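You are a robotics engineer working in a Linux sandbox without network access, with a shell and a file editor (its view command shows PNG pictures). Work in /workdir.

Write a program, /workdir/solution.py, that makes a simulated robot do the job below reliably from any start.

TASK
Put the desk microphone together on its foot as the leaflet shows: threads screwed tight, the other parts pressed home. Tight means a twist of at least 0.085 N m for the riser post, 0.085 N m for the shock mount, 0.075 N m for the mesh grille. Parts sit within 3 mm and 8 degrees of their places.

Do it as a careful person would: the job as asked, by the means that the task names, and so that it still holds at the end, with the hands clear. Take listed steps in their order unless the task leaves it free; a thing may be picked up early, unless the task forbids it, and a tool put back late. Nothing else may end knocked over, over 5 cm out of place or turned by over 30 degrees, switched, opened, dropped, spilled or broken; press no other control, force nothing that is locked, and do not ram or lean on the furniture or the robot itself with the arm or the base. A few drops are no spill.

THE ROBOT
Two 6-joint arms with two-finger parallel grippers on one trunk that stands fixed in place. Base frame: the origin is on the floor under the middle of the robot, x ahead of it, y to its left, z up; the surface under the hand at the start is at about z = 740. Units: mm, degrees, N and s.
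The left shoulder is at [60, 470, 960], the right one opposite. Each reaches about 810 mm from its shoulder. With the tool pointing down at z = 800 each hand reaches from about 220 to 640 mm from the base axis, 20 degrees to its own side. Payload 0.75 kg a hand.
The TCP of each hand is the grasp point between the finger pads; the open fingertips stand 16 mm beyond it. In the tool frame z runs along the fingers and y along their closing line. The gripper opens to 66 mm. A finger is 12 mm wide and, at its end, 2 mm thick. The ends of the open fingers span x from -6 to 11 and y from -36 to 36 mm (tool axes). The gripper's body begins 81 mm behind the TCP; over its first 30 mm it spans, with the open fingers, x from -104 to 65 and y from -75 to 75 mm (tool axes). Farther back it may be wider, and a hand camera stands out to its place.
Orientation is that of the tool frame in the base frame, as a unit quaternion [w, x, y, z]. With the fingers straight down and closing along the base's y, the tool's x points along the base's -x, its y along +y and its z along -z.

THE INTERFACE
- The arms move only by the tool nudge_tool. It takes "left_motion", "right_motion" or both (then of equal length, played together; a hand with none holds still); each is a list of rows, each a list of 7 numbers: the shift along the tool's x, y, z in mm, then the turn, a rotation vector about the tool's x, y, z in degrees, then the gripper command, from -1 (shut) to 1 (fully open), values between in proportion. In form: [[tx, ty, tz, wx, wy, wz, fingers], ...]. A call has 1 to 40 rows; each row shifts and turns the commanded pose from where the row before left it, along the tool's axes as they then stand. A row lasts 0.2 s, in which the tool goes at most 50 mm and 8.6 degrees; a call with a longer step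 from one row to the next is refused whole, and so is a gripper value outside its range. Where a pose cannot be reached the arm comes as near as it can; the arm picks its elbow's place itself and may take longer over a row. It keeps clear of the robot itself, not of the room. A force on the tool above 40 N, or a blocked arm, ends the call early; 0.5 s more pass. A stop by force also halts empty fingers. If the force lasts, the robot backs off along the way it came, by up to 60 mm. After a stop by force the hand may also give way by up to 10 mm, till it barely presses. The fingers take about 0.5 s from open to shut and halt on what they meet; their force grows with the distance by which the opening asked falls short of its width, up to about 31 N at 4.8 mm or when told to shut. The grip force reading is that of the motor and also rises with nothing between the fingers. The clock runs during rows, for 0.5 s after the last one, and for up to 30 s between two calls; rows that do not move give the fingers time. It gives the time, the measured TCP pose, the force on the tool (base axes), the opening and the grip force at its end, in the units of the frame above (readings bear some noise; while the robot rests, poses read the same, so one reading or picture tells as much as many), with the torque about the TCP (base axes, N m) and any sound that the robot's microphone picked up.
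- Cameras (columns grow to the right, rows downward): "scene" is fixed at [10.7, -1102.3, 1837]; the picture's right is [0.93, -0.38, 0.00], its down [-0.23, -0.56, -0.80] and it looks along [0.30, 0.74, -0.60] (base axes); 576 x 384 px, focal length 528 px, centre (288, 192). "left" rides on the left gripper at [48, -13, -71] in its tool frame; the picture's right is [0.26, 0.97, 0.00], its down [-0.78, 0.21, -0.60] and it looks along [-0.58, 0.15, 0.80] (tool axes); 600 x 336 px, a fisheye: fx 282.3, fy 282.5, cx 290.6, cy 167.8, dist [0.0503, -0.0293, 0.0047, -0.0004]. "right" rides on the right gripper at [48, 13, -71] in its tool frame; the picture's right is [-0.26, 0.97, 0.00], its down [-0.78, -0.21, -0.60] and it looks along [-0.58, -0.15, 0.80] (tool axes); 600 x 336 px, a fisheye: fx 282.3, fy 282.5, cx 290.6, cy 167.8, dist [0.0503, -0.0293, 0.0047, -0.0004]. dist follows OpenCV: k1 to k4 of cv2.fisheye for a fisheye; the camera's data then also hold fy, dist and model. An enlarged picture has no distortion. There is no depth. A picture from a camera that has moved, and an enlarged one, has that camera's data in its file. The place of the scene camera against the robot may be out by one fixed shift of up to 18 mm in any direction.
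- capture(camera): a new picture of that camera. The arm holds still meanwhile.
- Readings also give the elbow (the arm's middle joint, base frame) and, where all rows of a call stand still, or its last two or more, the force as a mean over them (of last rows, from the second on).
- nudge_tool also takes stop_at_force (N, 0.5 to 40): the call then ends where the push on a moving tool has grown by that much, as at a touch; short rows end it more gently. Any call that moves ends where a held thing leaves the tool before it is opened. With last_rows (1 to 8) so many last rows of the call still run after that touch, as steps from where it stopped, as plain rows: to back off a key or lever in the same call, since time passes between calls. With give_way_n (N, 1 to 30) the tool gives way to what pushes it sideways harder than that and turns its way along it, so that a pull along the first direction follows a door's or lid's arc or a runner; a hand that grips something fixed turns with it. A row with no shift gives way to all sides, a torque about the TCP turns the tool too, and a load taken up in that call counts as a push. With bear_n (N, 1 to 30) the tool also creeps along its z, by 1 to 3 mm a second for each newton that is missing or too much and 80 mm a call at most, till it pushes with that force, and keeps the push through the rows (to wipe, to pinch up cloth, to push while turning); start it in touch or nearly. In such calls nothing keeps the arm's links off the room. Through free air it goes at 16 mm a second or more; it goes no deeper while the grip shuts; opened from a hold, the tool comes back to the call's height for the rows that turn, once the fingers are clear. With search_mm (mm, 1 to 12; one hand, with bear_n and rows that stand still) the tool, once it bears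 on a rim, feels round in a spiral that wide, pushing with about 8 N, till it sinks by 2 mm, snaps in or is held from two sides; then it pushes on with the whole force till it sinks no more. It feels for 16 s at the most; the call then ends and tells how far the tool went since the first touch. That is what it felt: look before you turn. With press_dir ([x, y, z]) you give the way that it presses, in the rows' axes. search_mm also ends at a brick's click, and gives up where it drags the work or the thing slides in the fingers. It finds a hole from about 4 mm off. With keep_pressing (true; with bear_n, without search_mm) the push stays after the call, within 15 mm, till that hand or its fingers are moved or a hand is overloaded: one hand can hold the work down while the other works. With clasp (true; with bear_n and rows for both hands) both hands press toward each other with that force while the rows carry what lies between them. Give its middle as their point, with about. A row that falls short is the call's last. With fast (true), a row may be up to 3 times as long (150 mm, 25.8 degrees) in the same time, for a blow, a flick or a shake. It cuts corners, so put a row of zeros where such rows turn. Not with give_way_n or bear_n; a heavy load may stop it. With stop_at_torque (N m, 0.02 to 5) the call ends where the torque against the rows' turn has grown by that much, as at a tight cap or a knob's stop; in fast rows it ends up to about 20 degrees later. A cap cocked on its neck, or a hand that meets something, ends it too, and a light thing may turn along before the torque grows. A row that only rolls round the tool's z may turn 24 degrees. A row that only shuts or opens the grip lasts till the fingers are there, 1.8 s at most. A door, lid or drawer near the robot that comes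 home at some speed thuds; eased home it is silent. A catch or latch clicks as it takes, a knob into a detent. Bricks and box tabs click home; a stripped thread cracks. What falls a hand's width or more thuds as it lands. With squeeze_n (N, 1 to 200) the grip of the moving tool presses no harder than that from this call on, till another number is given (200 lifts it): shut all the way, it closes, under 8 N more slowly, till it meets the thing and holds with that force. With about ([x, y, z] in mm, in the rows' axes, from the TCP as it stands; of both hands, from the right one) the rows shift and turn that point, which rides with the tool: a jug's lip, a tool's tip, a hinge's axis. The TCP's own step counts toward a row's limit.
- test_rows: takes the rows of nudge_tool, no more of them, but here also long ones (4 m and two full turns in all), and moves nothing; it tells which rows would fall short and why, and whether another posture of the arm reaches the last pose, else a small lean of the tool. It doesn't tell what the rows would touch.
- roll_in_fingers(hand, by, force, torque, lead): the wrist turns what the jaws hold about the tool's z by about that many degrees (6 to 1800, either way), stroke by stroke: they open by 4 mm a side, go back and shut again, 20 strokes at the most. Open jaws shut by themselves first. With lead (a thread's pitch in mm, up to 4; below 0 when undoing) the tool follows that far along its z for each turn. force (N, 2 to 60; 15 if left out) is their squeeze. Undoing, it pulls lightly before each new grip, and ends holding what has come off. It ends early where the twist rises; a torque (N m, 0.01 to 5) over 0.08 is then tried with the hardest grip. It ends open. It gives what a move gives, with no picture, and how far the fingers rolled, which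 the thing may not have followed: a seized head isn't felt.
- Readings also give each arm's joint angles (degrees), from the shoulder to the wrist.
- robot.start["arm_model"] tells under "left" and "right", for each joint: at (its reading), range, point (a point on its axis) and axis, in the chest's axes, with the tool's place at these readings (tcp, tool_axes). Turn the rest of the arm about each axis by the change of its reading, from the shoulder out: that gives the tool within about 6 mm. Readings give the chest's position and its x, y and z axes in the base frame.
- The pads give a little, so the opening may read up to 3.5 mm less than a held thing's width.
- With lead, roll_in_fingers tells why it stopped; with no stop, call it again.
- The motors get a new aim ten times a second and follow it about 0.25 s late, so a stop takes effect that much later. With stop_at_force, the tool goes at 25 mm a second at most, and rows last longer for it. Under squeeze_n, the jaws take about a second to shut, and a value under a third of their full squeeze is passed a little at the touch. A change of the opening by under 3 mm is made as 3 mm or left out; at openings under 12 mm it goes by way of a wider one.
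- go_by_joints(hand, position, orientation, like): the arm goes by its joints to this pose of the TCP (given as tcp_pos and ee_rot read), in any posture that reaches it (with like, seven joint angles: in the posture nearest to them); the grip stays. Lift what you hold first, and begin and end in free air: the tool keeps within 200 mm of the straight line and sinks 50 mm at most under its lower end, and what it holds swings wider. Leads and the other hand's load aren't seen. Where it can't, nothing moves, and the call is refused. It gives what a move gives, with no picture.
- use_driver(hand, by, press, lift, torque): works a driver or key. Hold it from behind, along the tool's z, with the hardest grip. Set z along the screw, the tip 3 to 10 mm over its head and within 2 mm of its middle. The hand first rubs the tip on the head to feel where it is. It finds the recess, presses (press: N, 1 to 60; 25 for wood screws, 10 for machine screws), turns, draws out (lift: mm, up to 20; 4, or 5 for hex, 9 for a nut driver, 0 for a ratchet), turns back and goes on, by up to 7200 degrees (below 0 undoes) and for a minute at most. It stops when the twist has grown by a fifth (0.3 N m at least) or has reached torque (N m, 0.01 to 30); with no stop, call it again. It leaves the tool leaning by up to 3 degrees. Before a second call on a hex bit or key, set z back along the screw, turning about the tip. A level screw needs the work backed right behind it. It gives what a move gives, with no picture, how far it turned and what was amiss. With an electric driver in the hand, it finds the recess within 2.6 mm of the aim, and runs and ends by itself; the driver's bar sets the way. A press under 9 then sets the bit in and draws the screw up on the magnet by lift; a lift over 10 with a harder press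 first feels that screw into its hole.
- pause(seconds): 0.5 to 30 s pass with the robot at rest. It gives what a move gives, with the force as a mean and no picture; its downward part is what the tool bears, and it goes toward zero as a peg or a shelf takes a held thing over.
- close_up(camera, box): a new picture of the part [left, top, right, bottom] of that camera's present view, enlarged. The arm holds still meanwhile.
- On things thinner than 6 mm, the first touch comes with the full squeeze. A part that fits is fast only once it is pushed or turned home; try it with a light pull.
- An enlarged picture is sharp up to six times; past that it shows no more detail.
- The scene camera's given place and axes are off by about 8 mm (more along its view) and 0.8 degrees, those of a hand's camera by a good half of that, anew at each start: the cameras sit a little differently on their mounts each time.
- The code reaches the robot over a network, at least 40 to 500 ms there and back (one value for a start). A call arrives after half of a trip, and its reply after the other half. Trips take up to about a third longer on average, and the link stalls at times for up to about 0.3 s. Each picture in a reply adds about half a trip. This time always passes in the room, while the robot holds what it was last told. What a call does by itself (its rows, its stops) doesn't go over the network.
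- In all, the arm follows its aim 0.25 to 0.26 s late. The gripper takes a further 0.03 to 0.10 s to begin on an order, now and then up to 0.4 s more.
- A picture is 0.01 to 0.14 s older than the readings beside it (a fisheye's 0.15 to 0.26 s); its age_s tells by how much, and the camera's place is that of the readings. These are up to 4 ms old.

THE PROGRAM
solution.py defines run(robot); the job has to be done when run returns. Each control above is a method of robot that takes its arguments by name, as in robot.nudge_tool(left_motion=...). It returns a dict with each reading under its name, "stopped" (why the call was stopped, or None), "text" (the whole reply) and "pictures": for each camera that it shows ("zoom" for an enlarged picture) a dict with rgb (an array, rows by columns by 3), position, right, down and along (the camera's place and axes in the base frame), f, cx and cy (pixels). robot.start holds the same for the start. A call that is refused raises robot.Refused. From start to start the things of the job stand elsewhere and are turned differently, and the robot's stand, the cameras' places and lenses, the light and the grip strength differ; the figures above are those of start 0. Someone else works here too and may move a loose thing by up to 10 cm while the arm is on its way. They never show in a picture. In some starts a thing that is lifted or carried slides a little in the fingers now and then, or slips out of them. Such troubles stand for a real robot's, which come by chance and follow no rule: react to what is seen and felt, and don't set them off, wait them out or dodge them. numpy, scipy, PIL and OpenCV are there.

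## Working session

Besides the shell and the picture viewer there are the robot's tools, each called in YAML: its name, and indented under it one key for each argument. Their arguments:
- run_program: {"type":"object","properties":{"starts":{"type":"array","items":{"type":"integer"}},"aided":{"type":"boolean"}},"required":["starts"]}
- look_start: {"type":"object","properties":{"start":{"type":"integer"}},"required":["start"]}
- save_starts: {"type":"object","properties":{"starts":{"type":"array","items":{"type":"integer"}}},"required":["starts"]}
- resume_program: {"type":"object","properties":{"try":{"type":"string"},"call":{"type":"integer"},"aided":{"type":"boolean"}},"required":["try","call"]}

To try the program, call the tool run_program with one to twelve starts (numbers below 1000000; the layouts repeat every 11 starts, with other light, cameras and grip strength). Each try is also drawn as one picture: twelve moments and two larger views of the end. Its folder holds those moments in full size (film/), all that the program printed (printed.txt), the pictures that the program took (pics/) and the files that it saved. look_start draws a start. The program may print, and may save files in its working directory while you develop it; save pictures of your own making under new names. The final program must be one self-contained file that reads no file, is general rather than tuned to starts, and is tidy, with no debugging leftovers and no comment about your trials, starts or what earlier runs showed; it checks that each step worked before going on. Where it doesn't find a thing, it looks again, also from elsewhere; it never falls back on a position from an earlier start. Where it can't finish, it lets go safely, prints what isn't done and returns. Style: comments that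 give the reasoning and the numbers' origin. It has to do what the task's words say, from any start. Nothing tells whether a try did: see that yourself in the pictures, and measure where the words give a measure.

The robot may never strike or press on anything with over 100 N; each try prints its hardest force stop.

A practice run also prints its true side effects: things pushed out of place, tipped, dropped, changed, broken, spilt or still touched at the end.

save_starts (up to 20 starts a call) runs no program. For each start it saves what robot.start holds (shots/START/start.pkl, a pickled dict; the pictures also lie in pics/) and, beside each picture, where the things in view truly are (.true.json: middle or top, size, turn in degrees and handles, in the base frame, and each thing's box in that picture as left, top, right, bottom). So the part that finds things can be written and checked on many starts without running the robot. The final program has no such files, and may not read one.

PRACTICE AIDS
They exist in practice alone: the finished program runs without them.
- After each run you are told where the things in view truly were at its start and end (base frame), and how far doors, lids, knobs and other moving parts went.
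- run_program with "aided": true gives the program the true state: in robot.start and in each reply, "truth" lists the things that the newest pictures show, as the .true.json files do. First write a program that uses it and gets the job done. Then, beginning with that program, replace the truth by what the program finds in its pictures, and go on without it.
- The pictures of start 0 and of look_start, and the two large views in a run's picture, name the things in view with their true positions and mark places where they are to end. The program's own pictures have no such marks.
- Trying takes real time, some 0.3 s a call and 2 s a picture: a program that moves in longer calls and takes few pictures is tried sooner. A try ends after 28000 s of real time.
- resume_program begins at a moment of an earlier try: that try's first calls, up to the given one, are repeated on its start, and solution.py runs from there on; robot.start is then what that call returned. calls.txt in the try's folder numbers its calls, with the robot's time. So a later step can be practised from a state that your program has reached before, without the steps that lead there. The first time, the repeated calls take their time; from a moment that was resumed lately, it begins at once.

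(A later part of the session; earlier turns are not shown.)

```bash
cd /workdir && cat src/j_job.py
```

```text
# ---------------------------------------------------------------------------------------------
# Handling the parts
# ---------------------------------------------------------------------------------------------

class Hands(Eyes):
    """Takes parts, and puts them down where and how they are easier to take."""

    hold = None                        # the hold in which the working hand has its part

    def reach_for(self, name, plan):
        """Goes to a planned grasp with open fingers, and corrects it by a last look on the way."""
        bench, arm, hold = self.bench, plan.arm, plan.hold
        self.use(arm)
        self.hold, arm.opening = hold, hold.opening
        say("take", name, arm.side, plan.q, round(plan.cost, 1), hold.point)  #D
        bench.travel(arm, arm.posture(backed(plan.pose, APPROACH)))
        place = lambda: bench.poses[name][0] + bench.poses[name][1] @ hold.point
        planned = place()
        self.confirm(name, [self.look(name, planned, min(SHAPES[name].radius + 15, 55))])
        goal = shifted(plan.pose, place() - planned)
        arm.move(backed(goal, 25), step=10)
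        arm.settle(backed(goal, 25), within=1.2)
        arm.move(goal, step=5, free=False)
        say("  at", goal[0] - arm.pose[0], arm.force)  #D
        if norm(goal[0] - arm.pose[0]) > 8:
            raise Trouble(f"the fingers don't get round the {name}")

    def shut(self, name, squeeze=200):
        """The pads give by 3.5 mm. Foam gives by 2 mm for each newton, so it gets just a few."""
        squeeze, give = (5, 24) if name == "foam" else (squeeze, 5)
        width = self.arm.grip(0, squeeze_n=squeeze)
        say("  width", width)  #D
        if not -give < width - self.hold.width < 3:
            raise Trouble(f"the fingers shut to {width} mm on the {name}")

    def close_on(self, name, plan):
        """Grasps a part, and returns its pose in the tool frame."""
        self.reach_for(name, plan)
        self.shut(name)
        plan.arm.events = ""
        # Shutting has centred the part and turned it square to the closing line.
        p, R = compose(inverse(plan.arm.pose), self.bench.poses[name])
        square = swing(R[:, 2], R[:, 2] * [1, 0, 1]) @ R
        return (p + R @ plan.hold.point) * [1, 0, 1] - square @ plan.hold.point, square

    def take(self, name, plan):
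        arm = plan.arm
        arm.held = name, self.close_on(name, plan)
        del self.bench.poses[name]
        arm.move(shifted(arm.pose, 38 * UP), step=6, free=False)

    def let_go(self):
        """Opens the fingers and draws the hand back."""
        arm = self.arm
        if arm.held:
            self.bench.poses[arm.held[0]], arm.held = compose(arm.pose, arm.held[1]), None
        arm.grip(self.hold.opening, squeeze_n=200)
        arm.move(backed(arm.pose, APPROACH - 8), step=8)

    def bring_over(self, poses, height):
        """Carries the held part to a height above the best of some poses, and looks how it lies in the
        fingers by then. Returns the tool's pose that puts it there, and whether the look worked."""
        arm = self.arm
        for first in (True, False):
            plan = next(placings(self.bench, arm, *arm.held, self.hold, poses(arm.held[1])), None)
            above = plan and arm.posture(shifted(plan.pose, height * UP))
            if above is None:
                raise Trouble(f"the {arm.held[0]} can't be brought to its place as it is held")
            self.bench.travel(arm, above)
            if first:
                seen = self.look_in_hand(self.hold.point)
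        return plan.pose, seen

    def put(self, poses):
        arm = self.arm
        goal, _ = self.bring_over(poses, 35)
        arm.move(shifted(goal, 8 * UP), step=8)
        arm.settle(shifted(goal, 8 * UP), arm.held[1][0], within=2)
        for height in (2, -1):
            arm.move(shifted(goal, height * UP), step=2.5, free=False)
            if arm.force[2] > 12:      # more than the joints' friction makes
                break
        say("put", arm.held[0], arm.q, goal[0] - arm.pose[0], arm.force)  #D
        self.let_go()

    def places(self, arm, name, upright, anyhow=False):
        """What gives the poses in which to put down a part, from how it is held."""
        spots = free_spots(self.bench, arm, name, self.chance)
        return lambda held: standing(spots) if upright else lying(self.bench, arm, name, held, spots, anyhow)

    def shift(self, name):
        """Stands a part up within easy reach. Where no grasp allows that, lays it so that one will."""
        bench = self.bench
        options = [(True, (0, 15, 30, 42, 48, 52, 55, 58, 62))] if SHAPES[name].round else []
        arms = self.arms if SHAPES[name].round else [self.nearest_arm(bench.middle(name))]
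        for upright, slants in options + [(False, range(40, 141, 10))]:
            places = {arm: self.places(arm, name, upright) for arm in arms}
            for plan in itertools.islice(grasps(bench, arms, name, slants, HOLDS[name], self.chance), 40):
                held = compose(inverse(plan.pose), bench.poses[name])
                if any(placings(bench, plan.arm, name, held, plan.hold, places[plan.arm](held))):
                    self.take(name, plan)
                    return self.put(places[plan.arm])
        raise Trouble(f"there is no way to take the {name}")

    def slide_foot(self, spin):
        """Slides the foot by its socket as far toward its home as one grasp allows; it is too heavy to
        lift. Tells whether there was such a grasp."""
        bench = self.bench
        plans = itertools.islice(grasps(bench, self.arms, "foot", (0, 15, 30, 45, 55), HOLDS["foot"], self.chance), 24)
        ways = [(plan.cost + max(map(awkwardness, path)) - done, plan, path) for plan in plans for done, path in slides(bench, plan, spin)]
        for _, plan, path in sorted(ways, key=lambda way: way[0]):
            arm = plan.arm
            if all(bench.room(arm, q, plan.hold.opening, but=["foot"]) > 3 for q in path):
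                held = self.close_on("foot", plan)
                try:
                    arm.follow(path, free=False, push=6 * unit((HOME - bench.poses["foot"][0]) * [1, 1, 0]))
                    say("  slid", len(path), arm.forward(path[-1])[0] - arm.pose[0], path[-1] - arm.q, arm.force, arm.width)  #D
                    arm.relax()
                finally:
                    bench.poses["foot"] = compose(arm.pose, held)
                self.let_go()
                return True
        return False

    def off_seat(self, name):
        """Where a part, held or not, is from its seat."""
        arm = self.arm
        return (compose(arm.pose, arm.held[1]) if arm.held else self.bench.poses[name])[0] - self.bench.seat(name)[0]

    def leave_on_stack(self, name):
        """From now on the part counts as on the microphone, whatever the fingers do."""
        bench = self.bench
        bench.poses[name] = shifted(bench.seat(name), np.clip(self.off_seat(name)[2], 0, JOINTS[name].entry) * UP)
        bench.restack(bench.stack + [name])
        self.arm.held = None

    def lift(self, height):
        """Lifts the held part as far as the arm can; tells whether it came free."""
        arm = self.arm
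        goals = [shifted(arm.pose, share * height * UP) for share in (1, 0.6, 0.3)]
        try:
            arm.move(next(filter(arm.line, goals), arm.pose), step=5, free=False)
        except Trouble:
            if "force" not in arm.events:
                raise
            return False
        return True

    def recover(self):
        """After a setback: puts down what is still held, and brings the hand into free air."""
        arm, bench = self.arm, self.bench
        arm.relax()
        if bench is None:
            return
        if arm.held:
            name = arm.held[0]
            dropped, arm.events = arm.width < 3 or "left the tool" in arm.events, ""
            if not dropped and self.lift(50):
                self.look_in_hand(self.hold.point)
                for upright in (SHAPES[name].round, False):
                    places = self.places(arm, name, upright, anyhow=True)
                    if any(placings(bench, arm, *arm.held, self.hold, places(arm.held[1]))):
                        return self.put(places)
                raise Trouble(f"there is no place for the {name}")
            # A part that is dropped, or caught, is looked for below the hand first.
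            if name == list(JOINTS)[len(bench.stack)] and norm(self.off_seat(name)[:2]) < 15:
                self.leave_on_stack(name)
            else:
                p = arm.pose[0] * [1, 1, 0]
                bench.poses[name], arm.held = (p + bench.ground(p) * UP, np.eye(3)), None
        if self.hold and arm.opening < self.hold.opening:
            arm.grip(self.hold.opening, squeeze_n=200)
        if bench.room(arm, arm.q, arm.width) < 20:
            for away in (backed(arm.pose, 50), backed(arm.pose, 25), shifted(arm.pose, 30 * UP)):
                if arm.line(away):
                    arm.move(away, step=8)
                    break


# ---------------------------------------------------------------------------------------------
# Putting the microphone together
# ---------------------------------------------------------------------------------------------

TIGHT = 0.11                       # N m: the 0.085 asked for, and a margin for the reading's noise
FIRM = 33.0                        # N as read: push fits take up to 30, and the robot stops at 40
FINGERTIPS = {"body": 20, "capsule": 8, "foam": 10}      # openings at which both tips bear on a part's top
MAX_SETBACKS = 8                   # for one part


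class Job(Hands):
    def __init__(self, robot):
        super().__init__(robot)
        self.fitted = []
        self.felt = set()                  # parts that were felt to be tight, or heard to snap home

    def seats(self, name):
        p, R = self.bench.seat(name)
        return standing([p]) if SHAPES[name].round else [(0, (p, frame(UP, side * R[:, 1]))) for side in (1, -1)]

    def bring_foot(self, name):
        """Clears the way, and slides the foot home with its socket toward the arm that will bring the
        filter: that hand comes from outside, slanted, and has to pass the robot's platform, which it
        can from 40 to 90 degrees aside. Tightening turns the foot some 10 degrees clockwise."""
        bench = self.bench
        bare = not bench.stack
        for _ in range(8):
            self.study("foot")
            if "filter" in bench.stack:
                return
            p, R = bench.poses["foot"]
            spin = (10 * bare - 62 * self.nearest_arm(bench.middle("filter")).sign - bearing(R[:, 1]) + 180) % 360 - 180
            if norm(p - HOME) < (20 if bare else 30) and abs(spin) < (14 if bare else 22 if name == "filter" else 180):
                return
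            blocks = lambda other: other != "foot" and bench.in_the_way(bench.middle(other), min(SHAPES[other].radius, 40))
            for other in list(filter(blocks, bench.poses)):
                self.study(other)
                if blocks(other):
                    self.shift(other)
            if not self.slide_foot(spin):
                break
        if norm(bench.poses["foot"][0] - HOME) > 120:      # nearer than that, one hand at least can still work on it
            raise Trouble("the foot doesn't get to its place")

    def fitting_grasp(self, name):
        """A grasp in which a part can be put on and fastened, or None."""
        slants = (0,) if SHAPES[name].round else (54, 58, 62, 66)
        for plan in itertools.islice(grasps(self.bench, self.arms, name, slants, HOLDS[name][:1], self.chance), 20):
            held = compose(inverse(plan.pose), self.bench.poses[name])
            if any(placings(self.bench, plan.arm, name, held, plan.hold, self.seats(name))):
                return plan

    def fetch(self, name):
        for _ in range(5):
            self.study(name)
            plan = self.fitting_grasp(name)
            if plan:
                return self.take(name, plan)
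            self.shift(name)
        raise Trouble(f"the {name} can't be brought to lie well")

    def line_up(self, name):
        """Brings the held part right over what takes it. Returns the tool's pose with the part at its seat."""
        bench, arm, (seat, entry) = self.bench, self.arm, JOINTS[name]
        top = bench.shapes["foot"].height - seat[2] if SHAPES[name].round else entry
        goal, seen = self.bring_over(lambda held: self.seats(name), top + 18)
        if not seen:
            raise Trouble(f"the {name} doesn't lie in the fingers as it should")
        # The target is measured in nearly the posture of the fitting, so that the arm's errors cancel,
        # and past the held part and the fingers: from both sides, and from a little behind.
        views = []
        for x, y in (-10, 55), (-10, -55), (-15, 0):
            for share in (1, 0.5):
                q = arm.posture(shifted(goal, (top + 28) * UP + goal[1] @ [x, y, 0] * share))
                if q is not None and bench.room(arm, q, arm.width, arm.held) > 8:
                    bench.travel(arm, q)
                    views.append(self.look("foot", bench.seat(name)[0] + (top - 18) * UP, 45))
                    break
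        self.confirm("foot", views, doubt=(4, 4, 0.8, 0.3, 0.3, 2))
        bottom = arm.held[1][0]
        goal = shifted(goal, bench.seat(name)[0] - goal[0] - goal[1] @ bottom)
        for height in sorted({top + 14, top + 4, entry + 4}, reverse=True):
            arm.move(shifted(goal, height * UP), step=5)
            if height < top + 14:
                miss = arm.settle(shifted(goal, height * UP), bottom, within=0.8)
                say("  hover", height, miss, arm.q)  #D
        return goal

    def sunk(self, name, by):
        """Whether the held part has gone so far into what takes it. The hand alone doesn't tell: it
        also sinks if the part gives way in the fingers, or slips off to one side."""
        seen = self.look_in_hand(self.hold.point)
        status(self, "  sunk?", name)  #D
        return seen and self.off_seat(name)[2] < JOINTS[name].entry - by and norm(self.off_seat(name)[:2]) < 6

    def insert(self, name):
        """Sets the held part on what takes it, so far that it stays there."""
        arm, entry = self.arm, JOINTS[name].entry
        for _ in range(3):
            goal = self.line_up(name)
            save_state(self, "hover_" + name, goal=goal)  #D
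            arm.move(shifted(goal, (entry - 9) * UP), step=2, free=False)
            status(self, "  down", name)  #D
            if name == "foam" or self.sunk(name, 2.2):
                break
            arm.feel_for_hole()
            status(self, "  searched", name)  #D
            # The grille can't fall off the capsule, and turning makes it drop into its thread.
            if self.sunk(name, -3 if name == "grille" else 1.5) or not self.lift(24):
                break      # what holds it so firmly that it can't be lifted has taken it
        else:
            raise Trouble(f"the {name} doesn't go on")
        self.leave_on_stack(name)

    def push(self, name, way, hardest):
        """Pushes straight down, harder each time that the hand stops, till the part snaps home,
        the hand has gone all the way, or the push is as hard as it may be."""
        arm = self.arm
        p, R = arm.pose
        force = 4
        while "snap" not in arm.events and force < hardest + 14:      # the arm yields more than its aim allows for
            gone = p[2] - arm.pose[0][2]
            try:
                arm.move((p - (gone + np.clip(way - gone, 3, 10)) * UP, R), step=2, free=False, push=-force * UP, rest=2)
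            except Trouble:
                break
            status(self, f"  press {force} {way - p[2] + arm.pose[0][2]:.1f}", name)  #D
            if arm.force[2] > hardest - 3 or p[2] - arm.pose[0][2] > way + 6:
                break
            force += 5 * (p[2] - arm.pose[0][2] - gone < 2.5)
        arm.relax()
        if "snap" in arm.events:
            self.felt.add(name)

    def press(self, name):
        """Presses the held part home. One that the fingertips can reach on top is not forced in the
        grip, where it may be cocked."""
        if name != "foam":      # that slides down only once it is round again
            self.push(name, self.off_seat(name)[2], 24 if name in FINGERTIPS else FIRM)
        self.let_go()

    def press_on_top(self, name):
        """Presses a part home with the fingertips, which leaves it free to right itself."""
        bench, opening = self.bench, FINGERTIPS[name]
        tips = lambda side: compose(bench.poses[name], hold_pose(SHAPES[name].height * UP, 0, side, 0, FINGER[0, 0]))
        ways = [(awkwardness(q) + self.chance(), arm, tips(side)) for arm in self.arms for side in ROUND
                for q in [arm.posture(backed(tips(side), 30), spare=8)] if q is not None and arm.posture(tips(side)) is not None]
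        if not ways:
            raise Trouble(f"the top of the {name} is out of reach")
        _, arm, goal = min(ways, key=lambda way: way[0])
        self.use(arm)
        self.hold, arm.opening, arm.events = None, opening, ""
        bench.travel(arm, arm.posture(backed(goal, 30)))
        self.confirm(name, [self.look(name, goal[0] - 25 * UP, 45)], doubt=(3, 3, 1.5, 1, 1, 1))
        goal = shifted(goal, bench.poses[name][0] + SHAPES[name].height * UP - goal[0] - goal[1] @ (PAD + FINGER[0, 0] * UP))
        arm.move(backed(goal, 6), step=6)
        arm.settle(backed(goal, 6), PAD + FINGER[0, 0] * UP)
        self.push(name, 6 + self.off_seat(name)[2], FIRM)
        arm.move(backed(goal, 30), step=8)

    def over(self, name):
        """The tool's pose straight over a part on the stack, with the fingers round it."""
        R = frame(-UP, self.arm.pose[1][:, 1])
        return self.bench.poses[name][0] + self.hold.point - R @ (PAD + 4 * UP), R

    def stroke(self, name, degrees):
        """Turns a threaded part in a new grip. Returns the twist that it is left with."""
        arm, hold, bench = self.arm, self.hold, self.bench
        if arm.aim_guessed:
            arm.relax()
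        arm.twist(PAD, -degrees / 2 - arm.sign * arm.q[5])
        self.confirm(name, [self.look(name, arm.pose[0] + 15 * arm.pose[1][:, 2], 45)], doubt=(2, 2, 1.5, 1, 1, 1))
        bench.poses["foot"] = shifted(bench.poses["foot"], self.off_seat(name) * [1, 1, 0])      # each stroke drags it a little
        arm.settle(self.over(name), PAD)
        point = arm.pose[1].T @ (bench.poses[name][0] - arm.pose[0]) * [1, 0, 0]
        self.shut(name, THREADS[name] if degrees > 0 else 200)
        arm.wait(2)
        held = compose(inverse(arm.pose), bench.poses[name])
        q0 = arm.q[5]  #D
        try:
            arm.twist(point, degrees, push=5, lead=PITCH, stop_at_torque=0.1 if degrees > 0 else 1)
            stopped = False
        except Trouble:
            stopped = True
        bench.poses[name] = compose(arm.pose, held)[0], bench.poses["foot"][1]
        status(self, f"  stroke {abs(arm.q[5] - q0):.0f} {stopped} {point[0]:.1f}", name)  #D
        if not stopped:
            arm.grip(hold.opening, squeeze_n=200)
            return 0.0
        # The stop lets the wrist spring back, so a plain short turn follows. What the torque
        # reading drops by as the fingers open is the twist that the part was left with.
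        arm.twist(point, 18, push=5)
        arm.wait(3)
        twisted = arm.torque
        arm.grip(hold.opening, squeeze_n=200)
        arm.wait(2)
        say("  twist", round(arm.torque - twisted, 3), truth(self, name))  #D
        return arm.torque - twisted

    def screw(self, name):
        """Turns the part in strokes till it twists the wrist back."""
        arm = self.arm
        arm.relax()
        arm.grip(self.hold.opening, squeeze_n=200)
        if angle_between(arm.pose[1][:, 2], -UP) > 5:      # the part had swung in the fingers
            arm.move(self.over(name), step=5)
        for _ in range(10):
            if self.stroke(name, 270) > TIGHT:
                if self.off_seat(name)[2] < 3:
                    self.felt.add(name)
                    return self.let_go()
                self.stroke(name, -270)      # tight but high: the thread has started askew
        raise Trouble(f"the {name} doesn't get tight")

    def fasten_again(self, name):
        if name in FINGERTIPS:
            return self.press_on_top(name)
        plan = self.fitting_grasp(name)
        if plan is None:
            raise Trouble(f"the {name} can't be taken again")
        if name in THREADS:
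            self.reach_for(name, plan)
            self.screw(name)
        else:
            self.close_on(name, plan)
            self.press(name)

    def sits(self, name):
        """Looks from two sides whether the part on the stack is at its seat."""
        bench, shape = self.bench, SHAPES[name]
        views = self.views(name, bench.seat(name)[0] + 20 * UP, 190, 65, slope=58)
        for doubt in (6, 2):
            foot, _ = fit_pose(bench.shapes["foot"], bench.poses["foot"], views, (doubt, doubt, 1, 0.3, 0.3, 2))
            bench.poses["foot"] = foot
        seat, R = bench.seat(name)
        fits = [fit_pose(shape, (seat + rise * UP, R), views, (2, 2, 4, 3, 3, 3)) for rise in range(0, int(JOINTS[name].entry) + 1, 4)]
        pose, support = max(fits, key=lambda fit: fit[1])
        say("check", name, round(support, 2), pose[0] - seat, round(angle_between(pose[1][:, 2], R[:, 2]), 1), "foot", foot[0], truth(self, name), truth(self, "foot"))  #D
        if support < SUPPORTED:
            if self.setbacks:      # the foot has just been found anew, so it is the part that has gone
                bench.restack(bench.stack[:-1])
                self.felt.discard(name)
                bench.poses[name] = foot[0] + 80 * X, np.eye(3)
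            raise Trouble(f"the {name} is not to be seen on the microphone")
        bench.poses[name] = pose[0], R
        # The task allows 3 mm and 8 degrees. Sideways a part has no play, so that only tells a wrong fit.
        miss = pose[0] - seat
        return abs(miss[2]) < 2.4 and norm(miss[:2]) < 4 and angle_between(pose[1][:, 2], R[:, 2]) < 7

    def fit(self, name):
        bench = self.bench
        if name in bench.stack:
            bench.poses.pop(name, None)      # it goes where the foot goes
        if self.setbacks or not bench.stack or name == "filter":
            self.bring_foot(name)
        save_state(self, "begin_" + name)  #D
        if name not in bench.stack:
            self.fetch(name)
            self.insert(name)
            self.screw(name) if name in THREADS else self.press(name)
        # A snap may go unheard, so a part that has had two firm pushes more is judged by sight alone.
        for pushes in range(3):
            if self.sits(name) and (name in self.felt or pushes == 2):
                del bench.poses[name]
                return self.fitted.append(name)
            if pushes < 2:
                self.fasten_again(name)
        raise Trouble(f"the {name} is not home")

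    def persist(self, step, *arguments):
        """Tries a step till it works; after each setback the hand is first brought to safety."""
        for self.setbacks in range(MAX_SETBACKS + 1):
            try:
                if self.setbacks:
                    self.recover()
                return step(*arguments)
            except (Trouble, self.robot.Refused) as trouble:
                print(f"Setback: {trouble}.")
                say("TROUBLE", trouble)  #D
        raise Trouble("too many setbacks")

    def park(self):
        if self.bench:
            self.bench.travel(self.arm, PARKED)

    def assemble(self):
        for name in JOINTS:
            self.persist(self.fit, name)


def run(robot):
    job = Job(robot)
    with contextlib.suppress(Trouble):
        job.persist(job.set_up)
        job.assemble()
    with contextlib.suppress(Trouble):
        job.persist(job.recover)
        job.persist(job.park)
    missing = [name for name in JOINTS if name not in job.fitted]
    print(f"Not done: {', '.join(missing)}." if missing else "The microphone is put together.")
```

```bash
cd /workdir && cat src/c_board.py src/d_shapes.py
```

```text
# ---------------------------------------------------------------------------------------------
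# Pictures, the board, and the calibration of the arms on its grid
# ---------------------------------------------------------------------------------------------

# The project board as measured in pictures: 250 x 500 mm, 8 mm thick, with a 20 mm grid drawn
# from its middle. Its own frame lies in the middle of its top, with y along the long side.
BOARD_HALF = np.array([125.0, 250.0])
BOARD_Z = TABLE_Z + 8
CELL = 20.0


def camera_pose(picture):
    u, _, v = np.linalg.svd(np.stack([picture["right"], picture["down"], picture["along"]], 1))
    return np.array(picture["position"], float), u @ v


class View:
    """A picture without distortion and the pose of its camera."""

    def __init__(self, picture, pose, arm=None):
        self.rgb, self.f, self.pose, self.arm = picture["rgb"], picture["f"], pose, arm
        self.centre = np.array([picture["cx"], picture["cy"]]) - 0.5
        self.size = np.array(self.rgb.shape[1::-1])
        self.distance = (pose[0][2] - BOARD_Z) / max(-pose[1][2, 2], 0.6)      # to what it shows, roughly
        self.plain, self.blur = self.rgb, (None, None)      # for finding edges
        self.hidden = np.zeros(self.rgb.shape[:2], np.uint8)      # behind the hand's own fingers
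        if arm:
            self.reading = arm.reading
            for finger in fingers(arm.width, grown=1.2):
                for piece in np.concatenate([finger[:, :-1], finger[:, 1:]]).swapaxes(0, 1):      # slice by slice
                    self.fill(self.hidden, piece, arm.mount)

    @property
    def log(self):
        return np.log(self.rgb.astype(np.float32) + 8)      # in logs, light and shade only add

    def clues(self):
        return Clues(self)

    def project(self, points, pose=None):
        p, R = pose or self.pose
        local = (points - p) @ R
        return local[..., :2] / np.maximum(local[..., 2:], 1e-3) * self.f + self.centre

    def fill(self, mask, points, pose=None):
        """Marks the pixels of the convex thing that some points span."""
        p, R = pose or self.pose
        points = points[(points - p) @ R[:, 2] > 8]      # in front of the lens
        if len(points):
            cv2.fillConvexPoly(mask, cv2.convexHull(np.clip(self.project(points, pose), -2e4, 2e4).astype(np.int32)), 1)

    def cover(self, lumps, pose):
        """The pixels that some lumps of a shape take up."""
        mask = np.zeros_like(self.hidden)
        for points in lumps:
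            self.fill(mask, points @ pose[1].T + pose[0])
        return mask

    def rays(self, pixels):
        """Directions of pixels in the camera's axes."""
        return np.concatenate([(pixels - self.centre) / self.f, np.ones(pixels.shape[:-1] + (1,))], -1)

    def shows(self, pixels, border=2):
        return np.all((pixels >= border) & (pixels <= self.size - 1 - border), -1)

    def free(self, pixels):
        return self.shows(pixels, 4) & (self.sample(self.hidden, pixels) == 0)

    def blurred(self, step):
        """The picture in logs, fit to be read at steps of so many pixels."""
        level = int(np.round(np.log2(step)))
        if level != self.blur[0]:
            self.blur = level, cv2.GaussianBlur(np.log(self.plain.astype(np.float32) + 8), (0, 0), 0.7 * 2 ** level)
        return self.blur[1]

    def merge_holes(self):
        """Merges a mesh's holes, 2 mm apart, into one dark area, or they would give edges everywhere."""
        size = int(1.3 * self.f / self.distance) * 2 + 1
        self.plain = cv2.morphologyEx(cv2.GaussianBlur(self.rgb, (3, 3), 0), cv2.MORPH_OPEN,
                                      cv2.getStructuringElement(cv2.MORPH_ELLIPSE, (size, size)))

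    def sample(self, image, pixels):
        """Nearest values of an image; pixels outside take the border's."""
        u, v = np.moveaxis(np.clip(pixels + 0.5, 0, self.size - 1).astype(int), -1, 0)
        return image[v, u]


def outline_votes(view, camera, places):
    """For each place of the board's middle (camera in the board's axes), along how much of its
    outline the picture turns from the greyish board to the yellower wood."""
    smooth = cv2.GaussianBlur(view.log, (0, 0), 1.2)
    yellow = np.where(smooth.mean(-1) > np.log(55), smooth[..., 0] - smooth[..., 2], np.nan)
    points, outward = [], []
    for axis, side in itertools.product((0, 1), (-1, 1)):
        for along in np.arange(4 - BOARD_HALF[1 - axis], BOARD_HALF[1 - axis], 8):
            outward.append(side * np.eye(3)[axis])
            points.append(outward[-1] * BOARD_HALF[axis] + along * np.eye(3)[1 - axis])
    inside, outside = (view.project(places[:, None] + points + by * np.array(outward), camera) for by in (-4, 4))
    step = view.sample(yellow, outside) - view.sample(yellow, inside)
    return ((step > 0.1) & (step < 0.7) & view.shows(inside) & view.shows(outside)).sum(1)


def find_board(view):
    """The board's pose in a picture of the scene camera, as good as that camera's: some 3 cm."""
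    places = np.array([[x, y, BOARD_Z] for x in range(380, 760, 4) for y in range(-300, 300, 8)])
    best = 0, None
    for yaw in range(-12, 13, 3):
        R = about_z(yaw)
        votes = outline_votes(view, compose(inverse((np.zeros(3), R)), view.pose), places @ R)
        if votes.max() > best[0]:
            best = votes.max(), (places[votes.argmax()], R)
    return best[1] if best[0] >= 40 else None      # a fifth of the outline


def grid_points(view, camera):
    """Rays to points on the grid's faint lines, which coordinate each line fixes, and weights."""
    fine = 0.5
    x, y = np.meshgrid(*(np.arange(-half - 40, half + 40, fine) for half in BOARD_HALF), indexing="ij")
    plane = np.stack([x, y, 0 * x], -1)
    pixels = view.project(plane, camera).astype(np.float32)
    sharp = view.f * camera[0][2] / ((plane - camera[0]) ** 2).sum(-1) > 0.55      # pixels per mm
    grey = view.log.mean(-1)
    soft = cv2.GaussianBlur(view.log, (0, 0), 1.5)
    clutter = ((ndimage.gaussian_gradient_magnitude(grey, 1.6) > 0.022) | (soft.mean(-1) < np.log(60))
               | (soft[..., 0] - soft[..., 2] < 0.05))          # edges, dark things, grey things
    clutter = ndimage.maximum_filter(clutter, 7)
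    usable = ndimage.minimum_filter(view.shows(pixels) & sharp & ~view.sample(clutter, pixels), 7)
    flat = cv2.remap(grey, pixels, None, cv2.INTER_LINEAR)
    found = []
    for axis in (0, 1):
        # Lines are few grey levels above the grain, so they are smoothed along their length.
        ridge = -ndimage.gaussian_filter(flat, np.roll([1.3, 5], axis), order=np.roll([2, 0], axis))
        before, after = np.roll(ridge, 1, axis), np.roll(ridge, -1, axis)
        crest = usable & (ridge > 0.0012) & (ridge >= ndimage.maximum_filter1d(ridge, 21, axis))
        crest &= np.indices(crest.shape)[1 - axis] % 8 == 0
        exact = (before - after)[crest] / (2 * (before + after - 2 * ridge)[crest] - 1e-9) * fine
        rays = view.rays(view.project(plane[crest] + exact[:, None] * np.eye(3)[axis], camera))
        found.append((rays, np.full(len(rays), axis), np.minimum(ridge[crest] / 0.004, 1)))
    return [np.concatenate(column) for column in zip(*found)]


def fit_grid(view, camera):
    """The camera's pose in the board's frame, up to whole cells, from a guess that may be 8 degrees
    out: the fit starts on a clear patch of grid and grows from it. None without enough grid."""
    rays, axis, weight = grid_points(view, camera)
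    if len(rays) < 150:
        return None

    def on_board(change):
        p, directions = camera[0] + change[3:], rays @ (turn(change[:3]) @ camera[1]).T
        return (p - directions * (p[2] / directions[:, 2])[:, None])[:, :2]

    def across(change):
        return on_board(change)[np.arange(len(rays)), axis]

    spots = on_board(np.zeros(6))
    seeds = spots[::max(1, len(spots) // 150)]
    near = np.exp(-0.5 * (norm(seeds[:, None] - spots) / 22) ** 2)
    phase = weight * np.exp(2j * np.pi * across(np.zeros(6)) / CELL)
    waves = np.stack([near[:, axis == k] @ phase[axis == k] for k in (0, 1)], 1)
    promise = np.abs(waves).prod(1)
    prior = np.diag(1 / np.array([4, 4, 4, 30, 30, 10.0]) ** 2)
    best = 0, None
    for _ in range(3):
        seed = promise.argmax()
        promise *= norm(seeds - seeds[seed]) > 50
        first = np.r_[0, 0, 0, -np.angle(waves[seed]) * CELL / (2 * np.pi), 0]
        change = first.copy()
        for radius, limit in np.repeat([(25, 4.5), (30, 3), (40, 3), (55, 2.3), (75, 2.3), (100, 2.3), (140, 1.8),
                                        (200, 1.5), (300, 1.5), (600, 1), (600, 0.75)], 2, 0):
            now = across(change)
            J = np.stack([(across(change + 0.01 * e) - now) / 0.01 for e in np.eye(6)], 1)
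            miss = (now + CELL / 2) % CELL - CELL / 2
            w = weight * (norm(spots - seeds[seed]) < radius) * np.maximum(0, 1 - (miss / limit) ** 2) ** 2 / 0.09
            change -= np.linalg.solve(J.T @ (J * w[:, None]) + prior, J.T @ (w * miss) + prior @ (change - first))
        count = min(((np.abs(miss) < 0.4) & (axis == k)).sum() for k in (0, 1))
        if count > best[0]:
            best = count, (camera[0] + change[3:], turn(change[:3]) @ camera[1])
    return best[1] if best[0] >= 70 else None


def calibrate(arm, views, board):
    """Fits the arm's joint offsets and its camera's mount to pictures of the grid.
    Returns the board's pose as this arm finds it, and how many pictures agree with the fit."""
    seen = [(view, fit_grid(view, compose(inverse(board), view.pose))) for view in views]
    seen = [(view, camera) for view, camera in seen if camera is not None]
    if len(seen) < 4:
        return board, 0
    # Offsets of joints 2 to 6 (the first one's goes into the board's pose), the mount's shift and
    # turn, the board's shift and turn; the spreads are those that the robot's description gives.
    spread = np.r_[[3.0] * 5, [4.0] * 3, [0.4] * 3, 50, 50, 1, 5]

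    def apply(x):
        arm.offset = np.r_[0, x[:5]]
        arm.mount = arm.given_mount[0] + x[5:8], arm.given_mount[1] @ turn(x[8:11])
        return board[0] + x[11:14], board[1] @ about_z(x[14])

    def misses(x):
        to_board = inverse(apply(x))
        rows = []
        for view, camera in seen:
            p, R = compose(to_board, compose(arm.forward(view.reading + arm.offset), arm.mount))
            rows.append(np.r_[p - camera[0], turn_of(R @ camera[1].T)])
        return np.array(rows)

    def solve(x, sideways):
        cells = np.round(misses(x)[:, :2] / CELL) * CELL
        scale = np.array([sideways, sideways, 0.4, 0.06, 0.06, 0.06])
        scaled = lambda x: ((misses(x) - np.pad(cells, ((0, 0), (0, 4)))) / scale).ravel()
        # Large misses count less and less, so that one bad picture does not spoil the rest.
        return least_squares(lambda x: np.r_[np.arcsinh(scaled(x)), x / spread], x, x_scale=spread).x

    # Tilt and height don't depend on which cell is which; they fix the offsets well enough to tell.
    x = solve(np.zeros(15), 1e4)
    phase = np.angle(np.exp(2j * np.pi * misses(x)[:, :2] / CELL).sum(0)) * CELL / (2 * np.pi)
    x[11:14] += apply(x)[1] @ np.r_[phase, 0]
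    x = solve(solve(x, 2.0), 0.4)
    miss = misses(x)
    miss[:, :2] = (miss[:, :2] + CELL / 2) % CELL - CELL / 2
    agreeing = ((norm(miss[:, :3]) < 1.5) & (norm(miss[:, 3:]) < 0.3)).sum()
    # The board's outline tells the whole cells.
    board = apply(x)
    cells = CELL * np.array([[i, j, 0] for i in range(-5, 6) for j in range(-5, 6)])
    votes = 0
    for view in views:
        view.pose = compose(arm.forward(view.reading + arm.offset), arm.mount)
        votes = votes + outline_votes(view, compose(inverse(board), view.pose), cells)
    return shifted(board, board[1] @ cells[votes.argmax()]), agreeing


def join_arms(arms, boards):
    """Each arm found the board in a frame of its own. Returns the one pose of the board that puts
    both shoulders where they are given, and turns and shifts the arms to agree with it."""
    left, right = (board[1].T @ (arm.shoulder - board[0]) for arm, board in zip(arms, boards))
    R = about_z(bearing(arms[0].shoulder - arms[1].shoulder) - bearing(left - right))
    p = (arms[0].shoulder + arms[1].shoulder - R @ (left + right)) / 2
    p[2] = BOARD_Z
    for arm, board, shoulder in zip(arms, boards, (left, right)):
        arm.offset[0] = arm.sign * bearing((R @ board[1].T)[:, 0])
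        arm.shift = p + R @ shoulder - arm.shoulder
    return p, R


PARKED = np.array([-10.0, -20, 110, 0, 85, 0])      # beside the work, hand down, over the table

# Where the hand's camera looks for calibration, and how: the spot on the board (y toward the arm's
# own side), the tool's lean away from the shoulder and across that way, and its roll. Offsets show
# only in postures that differ; together the views also cover the arm's half of the board.
SURVEY = [(-70, 190, 0, 0, 0), (20, 200, 25, -20, 50), (-20, 130, 10, 25, 110), (40, 60, 35, 10, 40),
          (-60, 20, 15, -25, -10), (30, 90, 30, -10, -60), (-60, 130, -5, 15, -110), (-40, 60, 20, 20, -30)]


def survey_postures(arm, board):
    for x, y, outward, across, roll in SURVEY:
        spot = board[0] + board[1] @ [x, -arm.sign * y, 0]
        away = about_z(bearing(spot - arm.shoulder))
        for more in (0, 10, 20, 30):
            R = away @ turn([arm.sign * across, -outward - more, 0]) @ about_z(arm.sign * roll) @ TOOL_DOWN
            sight = R @ arm.mount[1] @ unit([0, -0.25, 1])      # the free part of the picture
            # The TCP stays 150 mm over the board: well above the parts even with 35 mm of error.
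            height = 150 + (R @ arm.mount[0])[2]
            p = spot + sight * height / sight[2] - R @ arm.mount[0]
            q = arm.posture((p, R))
            if q is not None and p[0] < board[0][0] + 60:
                yield q
                break


# ---------------------------------------------------------------------------------------------
# Shapes. Each tells how far points are from it, its surface, and its lines as an eye sees them.
# ---------------------------------------------------------------------------------------------

def spaced(a, b, step):
    """Points spread evenly between a and b, off the ends."""
    n = max(1, int(round(norm(np.subtract(b, a)) / step)))
    return a + np.subtract(b, a) * (np.arange(n)[:, None] + 0.5) / n


def around(r, h, angles):
    return np.stack(np.broadcast_arrays(r * np.cos(angles), r * np.sin(angles), h), -1)


def whole_turn(r, step):
    return np.linspace(0, 2 * np.pi, max(6, int(2 * np.pi * r / step)), endpoint=False)


class Lathe:
    """A turned shape. Its profile runs from the bottom out and up to the top; a corner is
    (radius, height, whether it shows as a line, the material from there to the next)."""
    FINE, RIM = 0.25, 12.0           # mm: cell size and margin of the table of distances

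    def __init__(self, *profile, place=(np.zeros(3), np.eye(3))):
        self.place = place
        self.corners = np.array([corner[:2] for corner in profile], float)
        self.sharp = [corner[2] for corner in profile]
        self.materials = [corner[3] for corner in profile]
        self.low = np.array([-self.corners[:, 0].max(), self.corners[:, 1].min()]) - self.RIM
        self.high = self.corners.max(0) + self.RIM
        solid = np.zeros(((self.high - self.low) / self.FINE + 1).astype(int)[::-1], np.uint8)
        section = np.vstack([self.corners, self.corners[::-1] * [-1, 1]])
        cv2.fillPoly(solid, [np.round((section - self.low) / self.FINE).astype(np.int32)], 1)
        self.table = self.FINE * (ndimage.distance_transform_edt(1 - solid) - ndimage.distance_transform_edt(solid))

    def moved(self, by):
        other = copy.copy(self)
        other.place = shifted(self.place, by)
        return other

    def sides(self):
        for a, b, material in zip(self.corners, self.corners[1:], self.materials):
            yield a, b, unit([b[1] - a[1], a[0] - b[0]]), material

    def distance(self, points):
        x, y, h = np.moveaxis((points - self.place[0]) @ self.place[1], -1, 0)
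        r = np.hypot(x, y)
        near_r, near_h = np.minimum(r, self.high[0]), np.clip(h, self.low[1], self.high[1])
        return (self.table[((near_h - self.low[1]) / self.FINE).astype(int), ((near_r - self.low[0]) / self.FINE).astype(int)]
                + np.hypot(r - near_r, h - near_h))

    def surface(self, step):
        for a, b, normal, material in self.sides():
            for r, h in spaced(a, b, step):
                angles = whole_turn(r, step)
                yield (around(r, h, angles) @ self.place[1].T + self.place[0],
                       around(*normal, angles) @ self.place[1].T, material)

    def outline(self, eye, step):
        eye = (eye - self.place[0]) @ self.place[1]
        found = []
        sides = list(self.sides())
        for before, after, sharp in zip(sides, sides[1:], self.sharp[1:]):
            # A blunt corner shows only where one of its sides faces the eye and the other does not.
            r, h = after[0]
            angles = whole_turn(r, min(step, r / 2))
            points = around(r, h, angles)
            faces = [(around(*side[2], angles) * (eye - points)).sum(-1) > 0 for side in (before, after)]
            shows = (faces[0] | faces[1]) if sharp else (faces[0] != faces[1]) & (before[2] @ (after[1] - after[0]) < 0)
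            found.append((points[shows], around(1, 0, angles[shows] + np.pi / 2)))
        for a, b, (outward, upward), _ in sides:
            # A side's limbs lie where the line of sight grazes it.
            cosine = (a[0] * outward + upward * (a[1] - eye[2])) / (outward * norm(eye[:2]) + 1e-9)
            if outward > 0.2 and abs(cosine) < 1:
                for angle in np.arctan2(eye[1], eye[0]) + np.arccos(cosine) * np.array([-1, 1]):
                    points = around(*spaced(a, b, step).T, angle)
                    found.append((points, np.tile(around(*unit(b - a), angle), (len(points), 1))))
        points, along = (np.vstack(column) @ self.place[1].T for column in zip(*found))
        return points + self.place[0], along


class Box:
    """A box between two corners. Blunt edges show only in its outline."""

    def __init__(self, low, high, material, sharp=True):
        self.middle, self.half = np.add(low, high) / 2, np.subtract(high, low) / 2
        self.material, self.sharp = material, sharp

    def moved(self, by):
        return Box(self.middle + by - self.half, self.middle + by + self.half, self.material, self.sharp)

    def distance(self, points):
        beyond = np.abs(points - self.middle) - self.half
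        return norm(np.maximum(beyond, 0)) + np.minimum(beyond.max(-1), 0)

    def surface(self, step):
        for axis, side in itertools.product(range(3), (-1, 1)):
            spans = [[side * half] if k == axis else spaced([-half], [half], step)[:, 0] for k, half in enumerate(self.half)]
            points = self.middle + np.array(list(itertools.product(*spans)))
            yield points, np.tile(side * np.eye(3)[axis], (len(points), 1)), self.material

    def outline(self, eye, step):
        found = [(np.zeros((0, 3)),) * 2]
        for axis, i, j in itertools.product(range(3), (-1, 1), (-1, 1)):
            faces = (np.roll([0, i, j], axis) * (eye - self.middle) > self.half).sum()
            if faces == 1 or faces == 2 and self.sharp:
                points = spaced(*(self.middle + self.half * np.roll([end, i, j], axis) for end in (-1, 1)), step / 2)
                found.append((points, np.tile(np.eye(3)[axis], (len(points), 1))))
        return tuple(np.vstack(column) for column in zip(*found))


class Shape:
    """Pieces joined into one rigid thing. Its frame lies in the middle of its lower end, z up."""

    def __init__(self, *pieces, step=3.0):
        self.pieces, self.step = pieces, step
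        patches = [patch for piece in pieces for patch in piece.surface(step)]
        self.points, self.normals = (np.vstack([patch[k] for patch in patches]) for k in (0, 1))
        self.materials = np.concatenate([[list(TONES).index(patch[2])] * len(patch[0]) for patch in patches])
        self.lumps = [np.vstack([patch[0] for patch in piece.surface(step)]) for piece in pieces]      # nearly convex
        self.hull = self.points[::len(self.points) // 200]      # enough points to tell what it touches
        self.middle = self.points.mean(0) * UP
        self.radius = norm(self.points - self.middle).max()
        self.height = self.points[:, 2].max()
        self.round = all(isinstance(piece, Lathe) for piece in pieces)
        self.known_aspects = {}

    def distance(self, points):
        return np.min([piece.distance(points) for piece in self.pieces], 0)

    def seen(self, points, eye):
        """Which points the shape itself does not hide."""
        march = np.geomspace(1.2, 2 * self.radius, 36)[:, None, None]
        return self.distance(points + march * unit(eye - points)).min(0) > -0.5

    def outline(self, eye):
        points, along = (np.vstack(column) for column in zip(*(piece.outline(eye, self.step) for piece in self.pieces)))
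        seen = self.seen(points, eye)
        return points[seen], along[seen]

    def aspect(self, down, side, count=36):
        """A few of the lines and faces that show from afar in a direction, about the shape's middle:
        points on the lines, points a bit farther along them, points on the faces, their materials."""
        if (down, side) not in self.known_aspects:
            eye = self.middle + about_z(side) @ about_y(down) @ (280 * UP)
            lines, along = self.outline(eye)
            facing = (unit(eye - self.points) * self.normals).sum(1)
            facing = np.where(facing > 0.3, facing * self.seen(self.points, eye), 0).cumsum()
            faces = np.searchsorted(facing, spaced([0], facing[-1:], facing[-1] / count)[:, 0])
            few = np.linspace(0, len(lines) - 1, count).astype(int)
            points = np.vstack([lines[few], lines[few] + along[few], self.points[faces]]) - self.middle
            self.known_aspects[down, side] = points, self.materials[faces]
        return self.known_aspects[down, side]

    def aspects(self, axes, sights):
        """The aspects of many poses at once, in steps of 10 degrees. A round shape is first turned to face the eye."""
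        x, y, z = np.einsum("nij,ni->jn", axes, sights)
        down, side = np.arccos(np.clip(z, -1, 1)), np.arctan2(y, x)
        if self.round:
            axes, side = axes @ Rotation.from_rotvec(side[:, None] * UP).as_matrix(), 0 * side
        cells, which = np.unique(np.degrees(down) // 10 * 12 + np.round(np.degrees(side) / 30) % 12, return_inverse=True)
        points, materials = zip(*(self.aspect(cell // 12 * 10 + 5, cell % 12 * 30) for cell in cells))
        return axes, np.array(points)[which], np.array(materials)[which]
```

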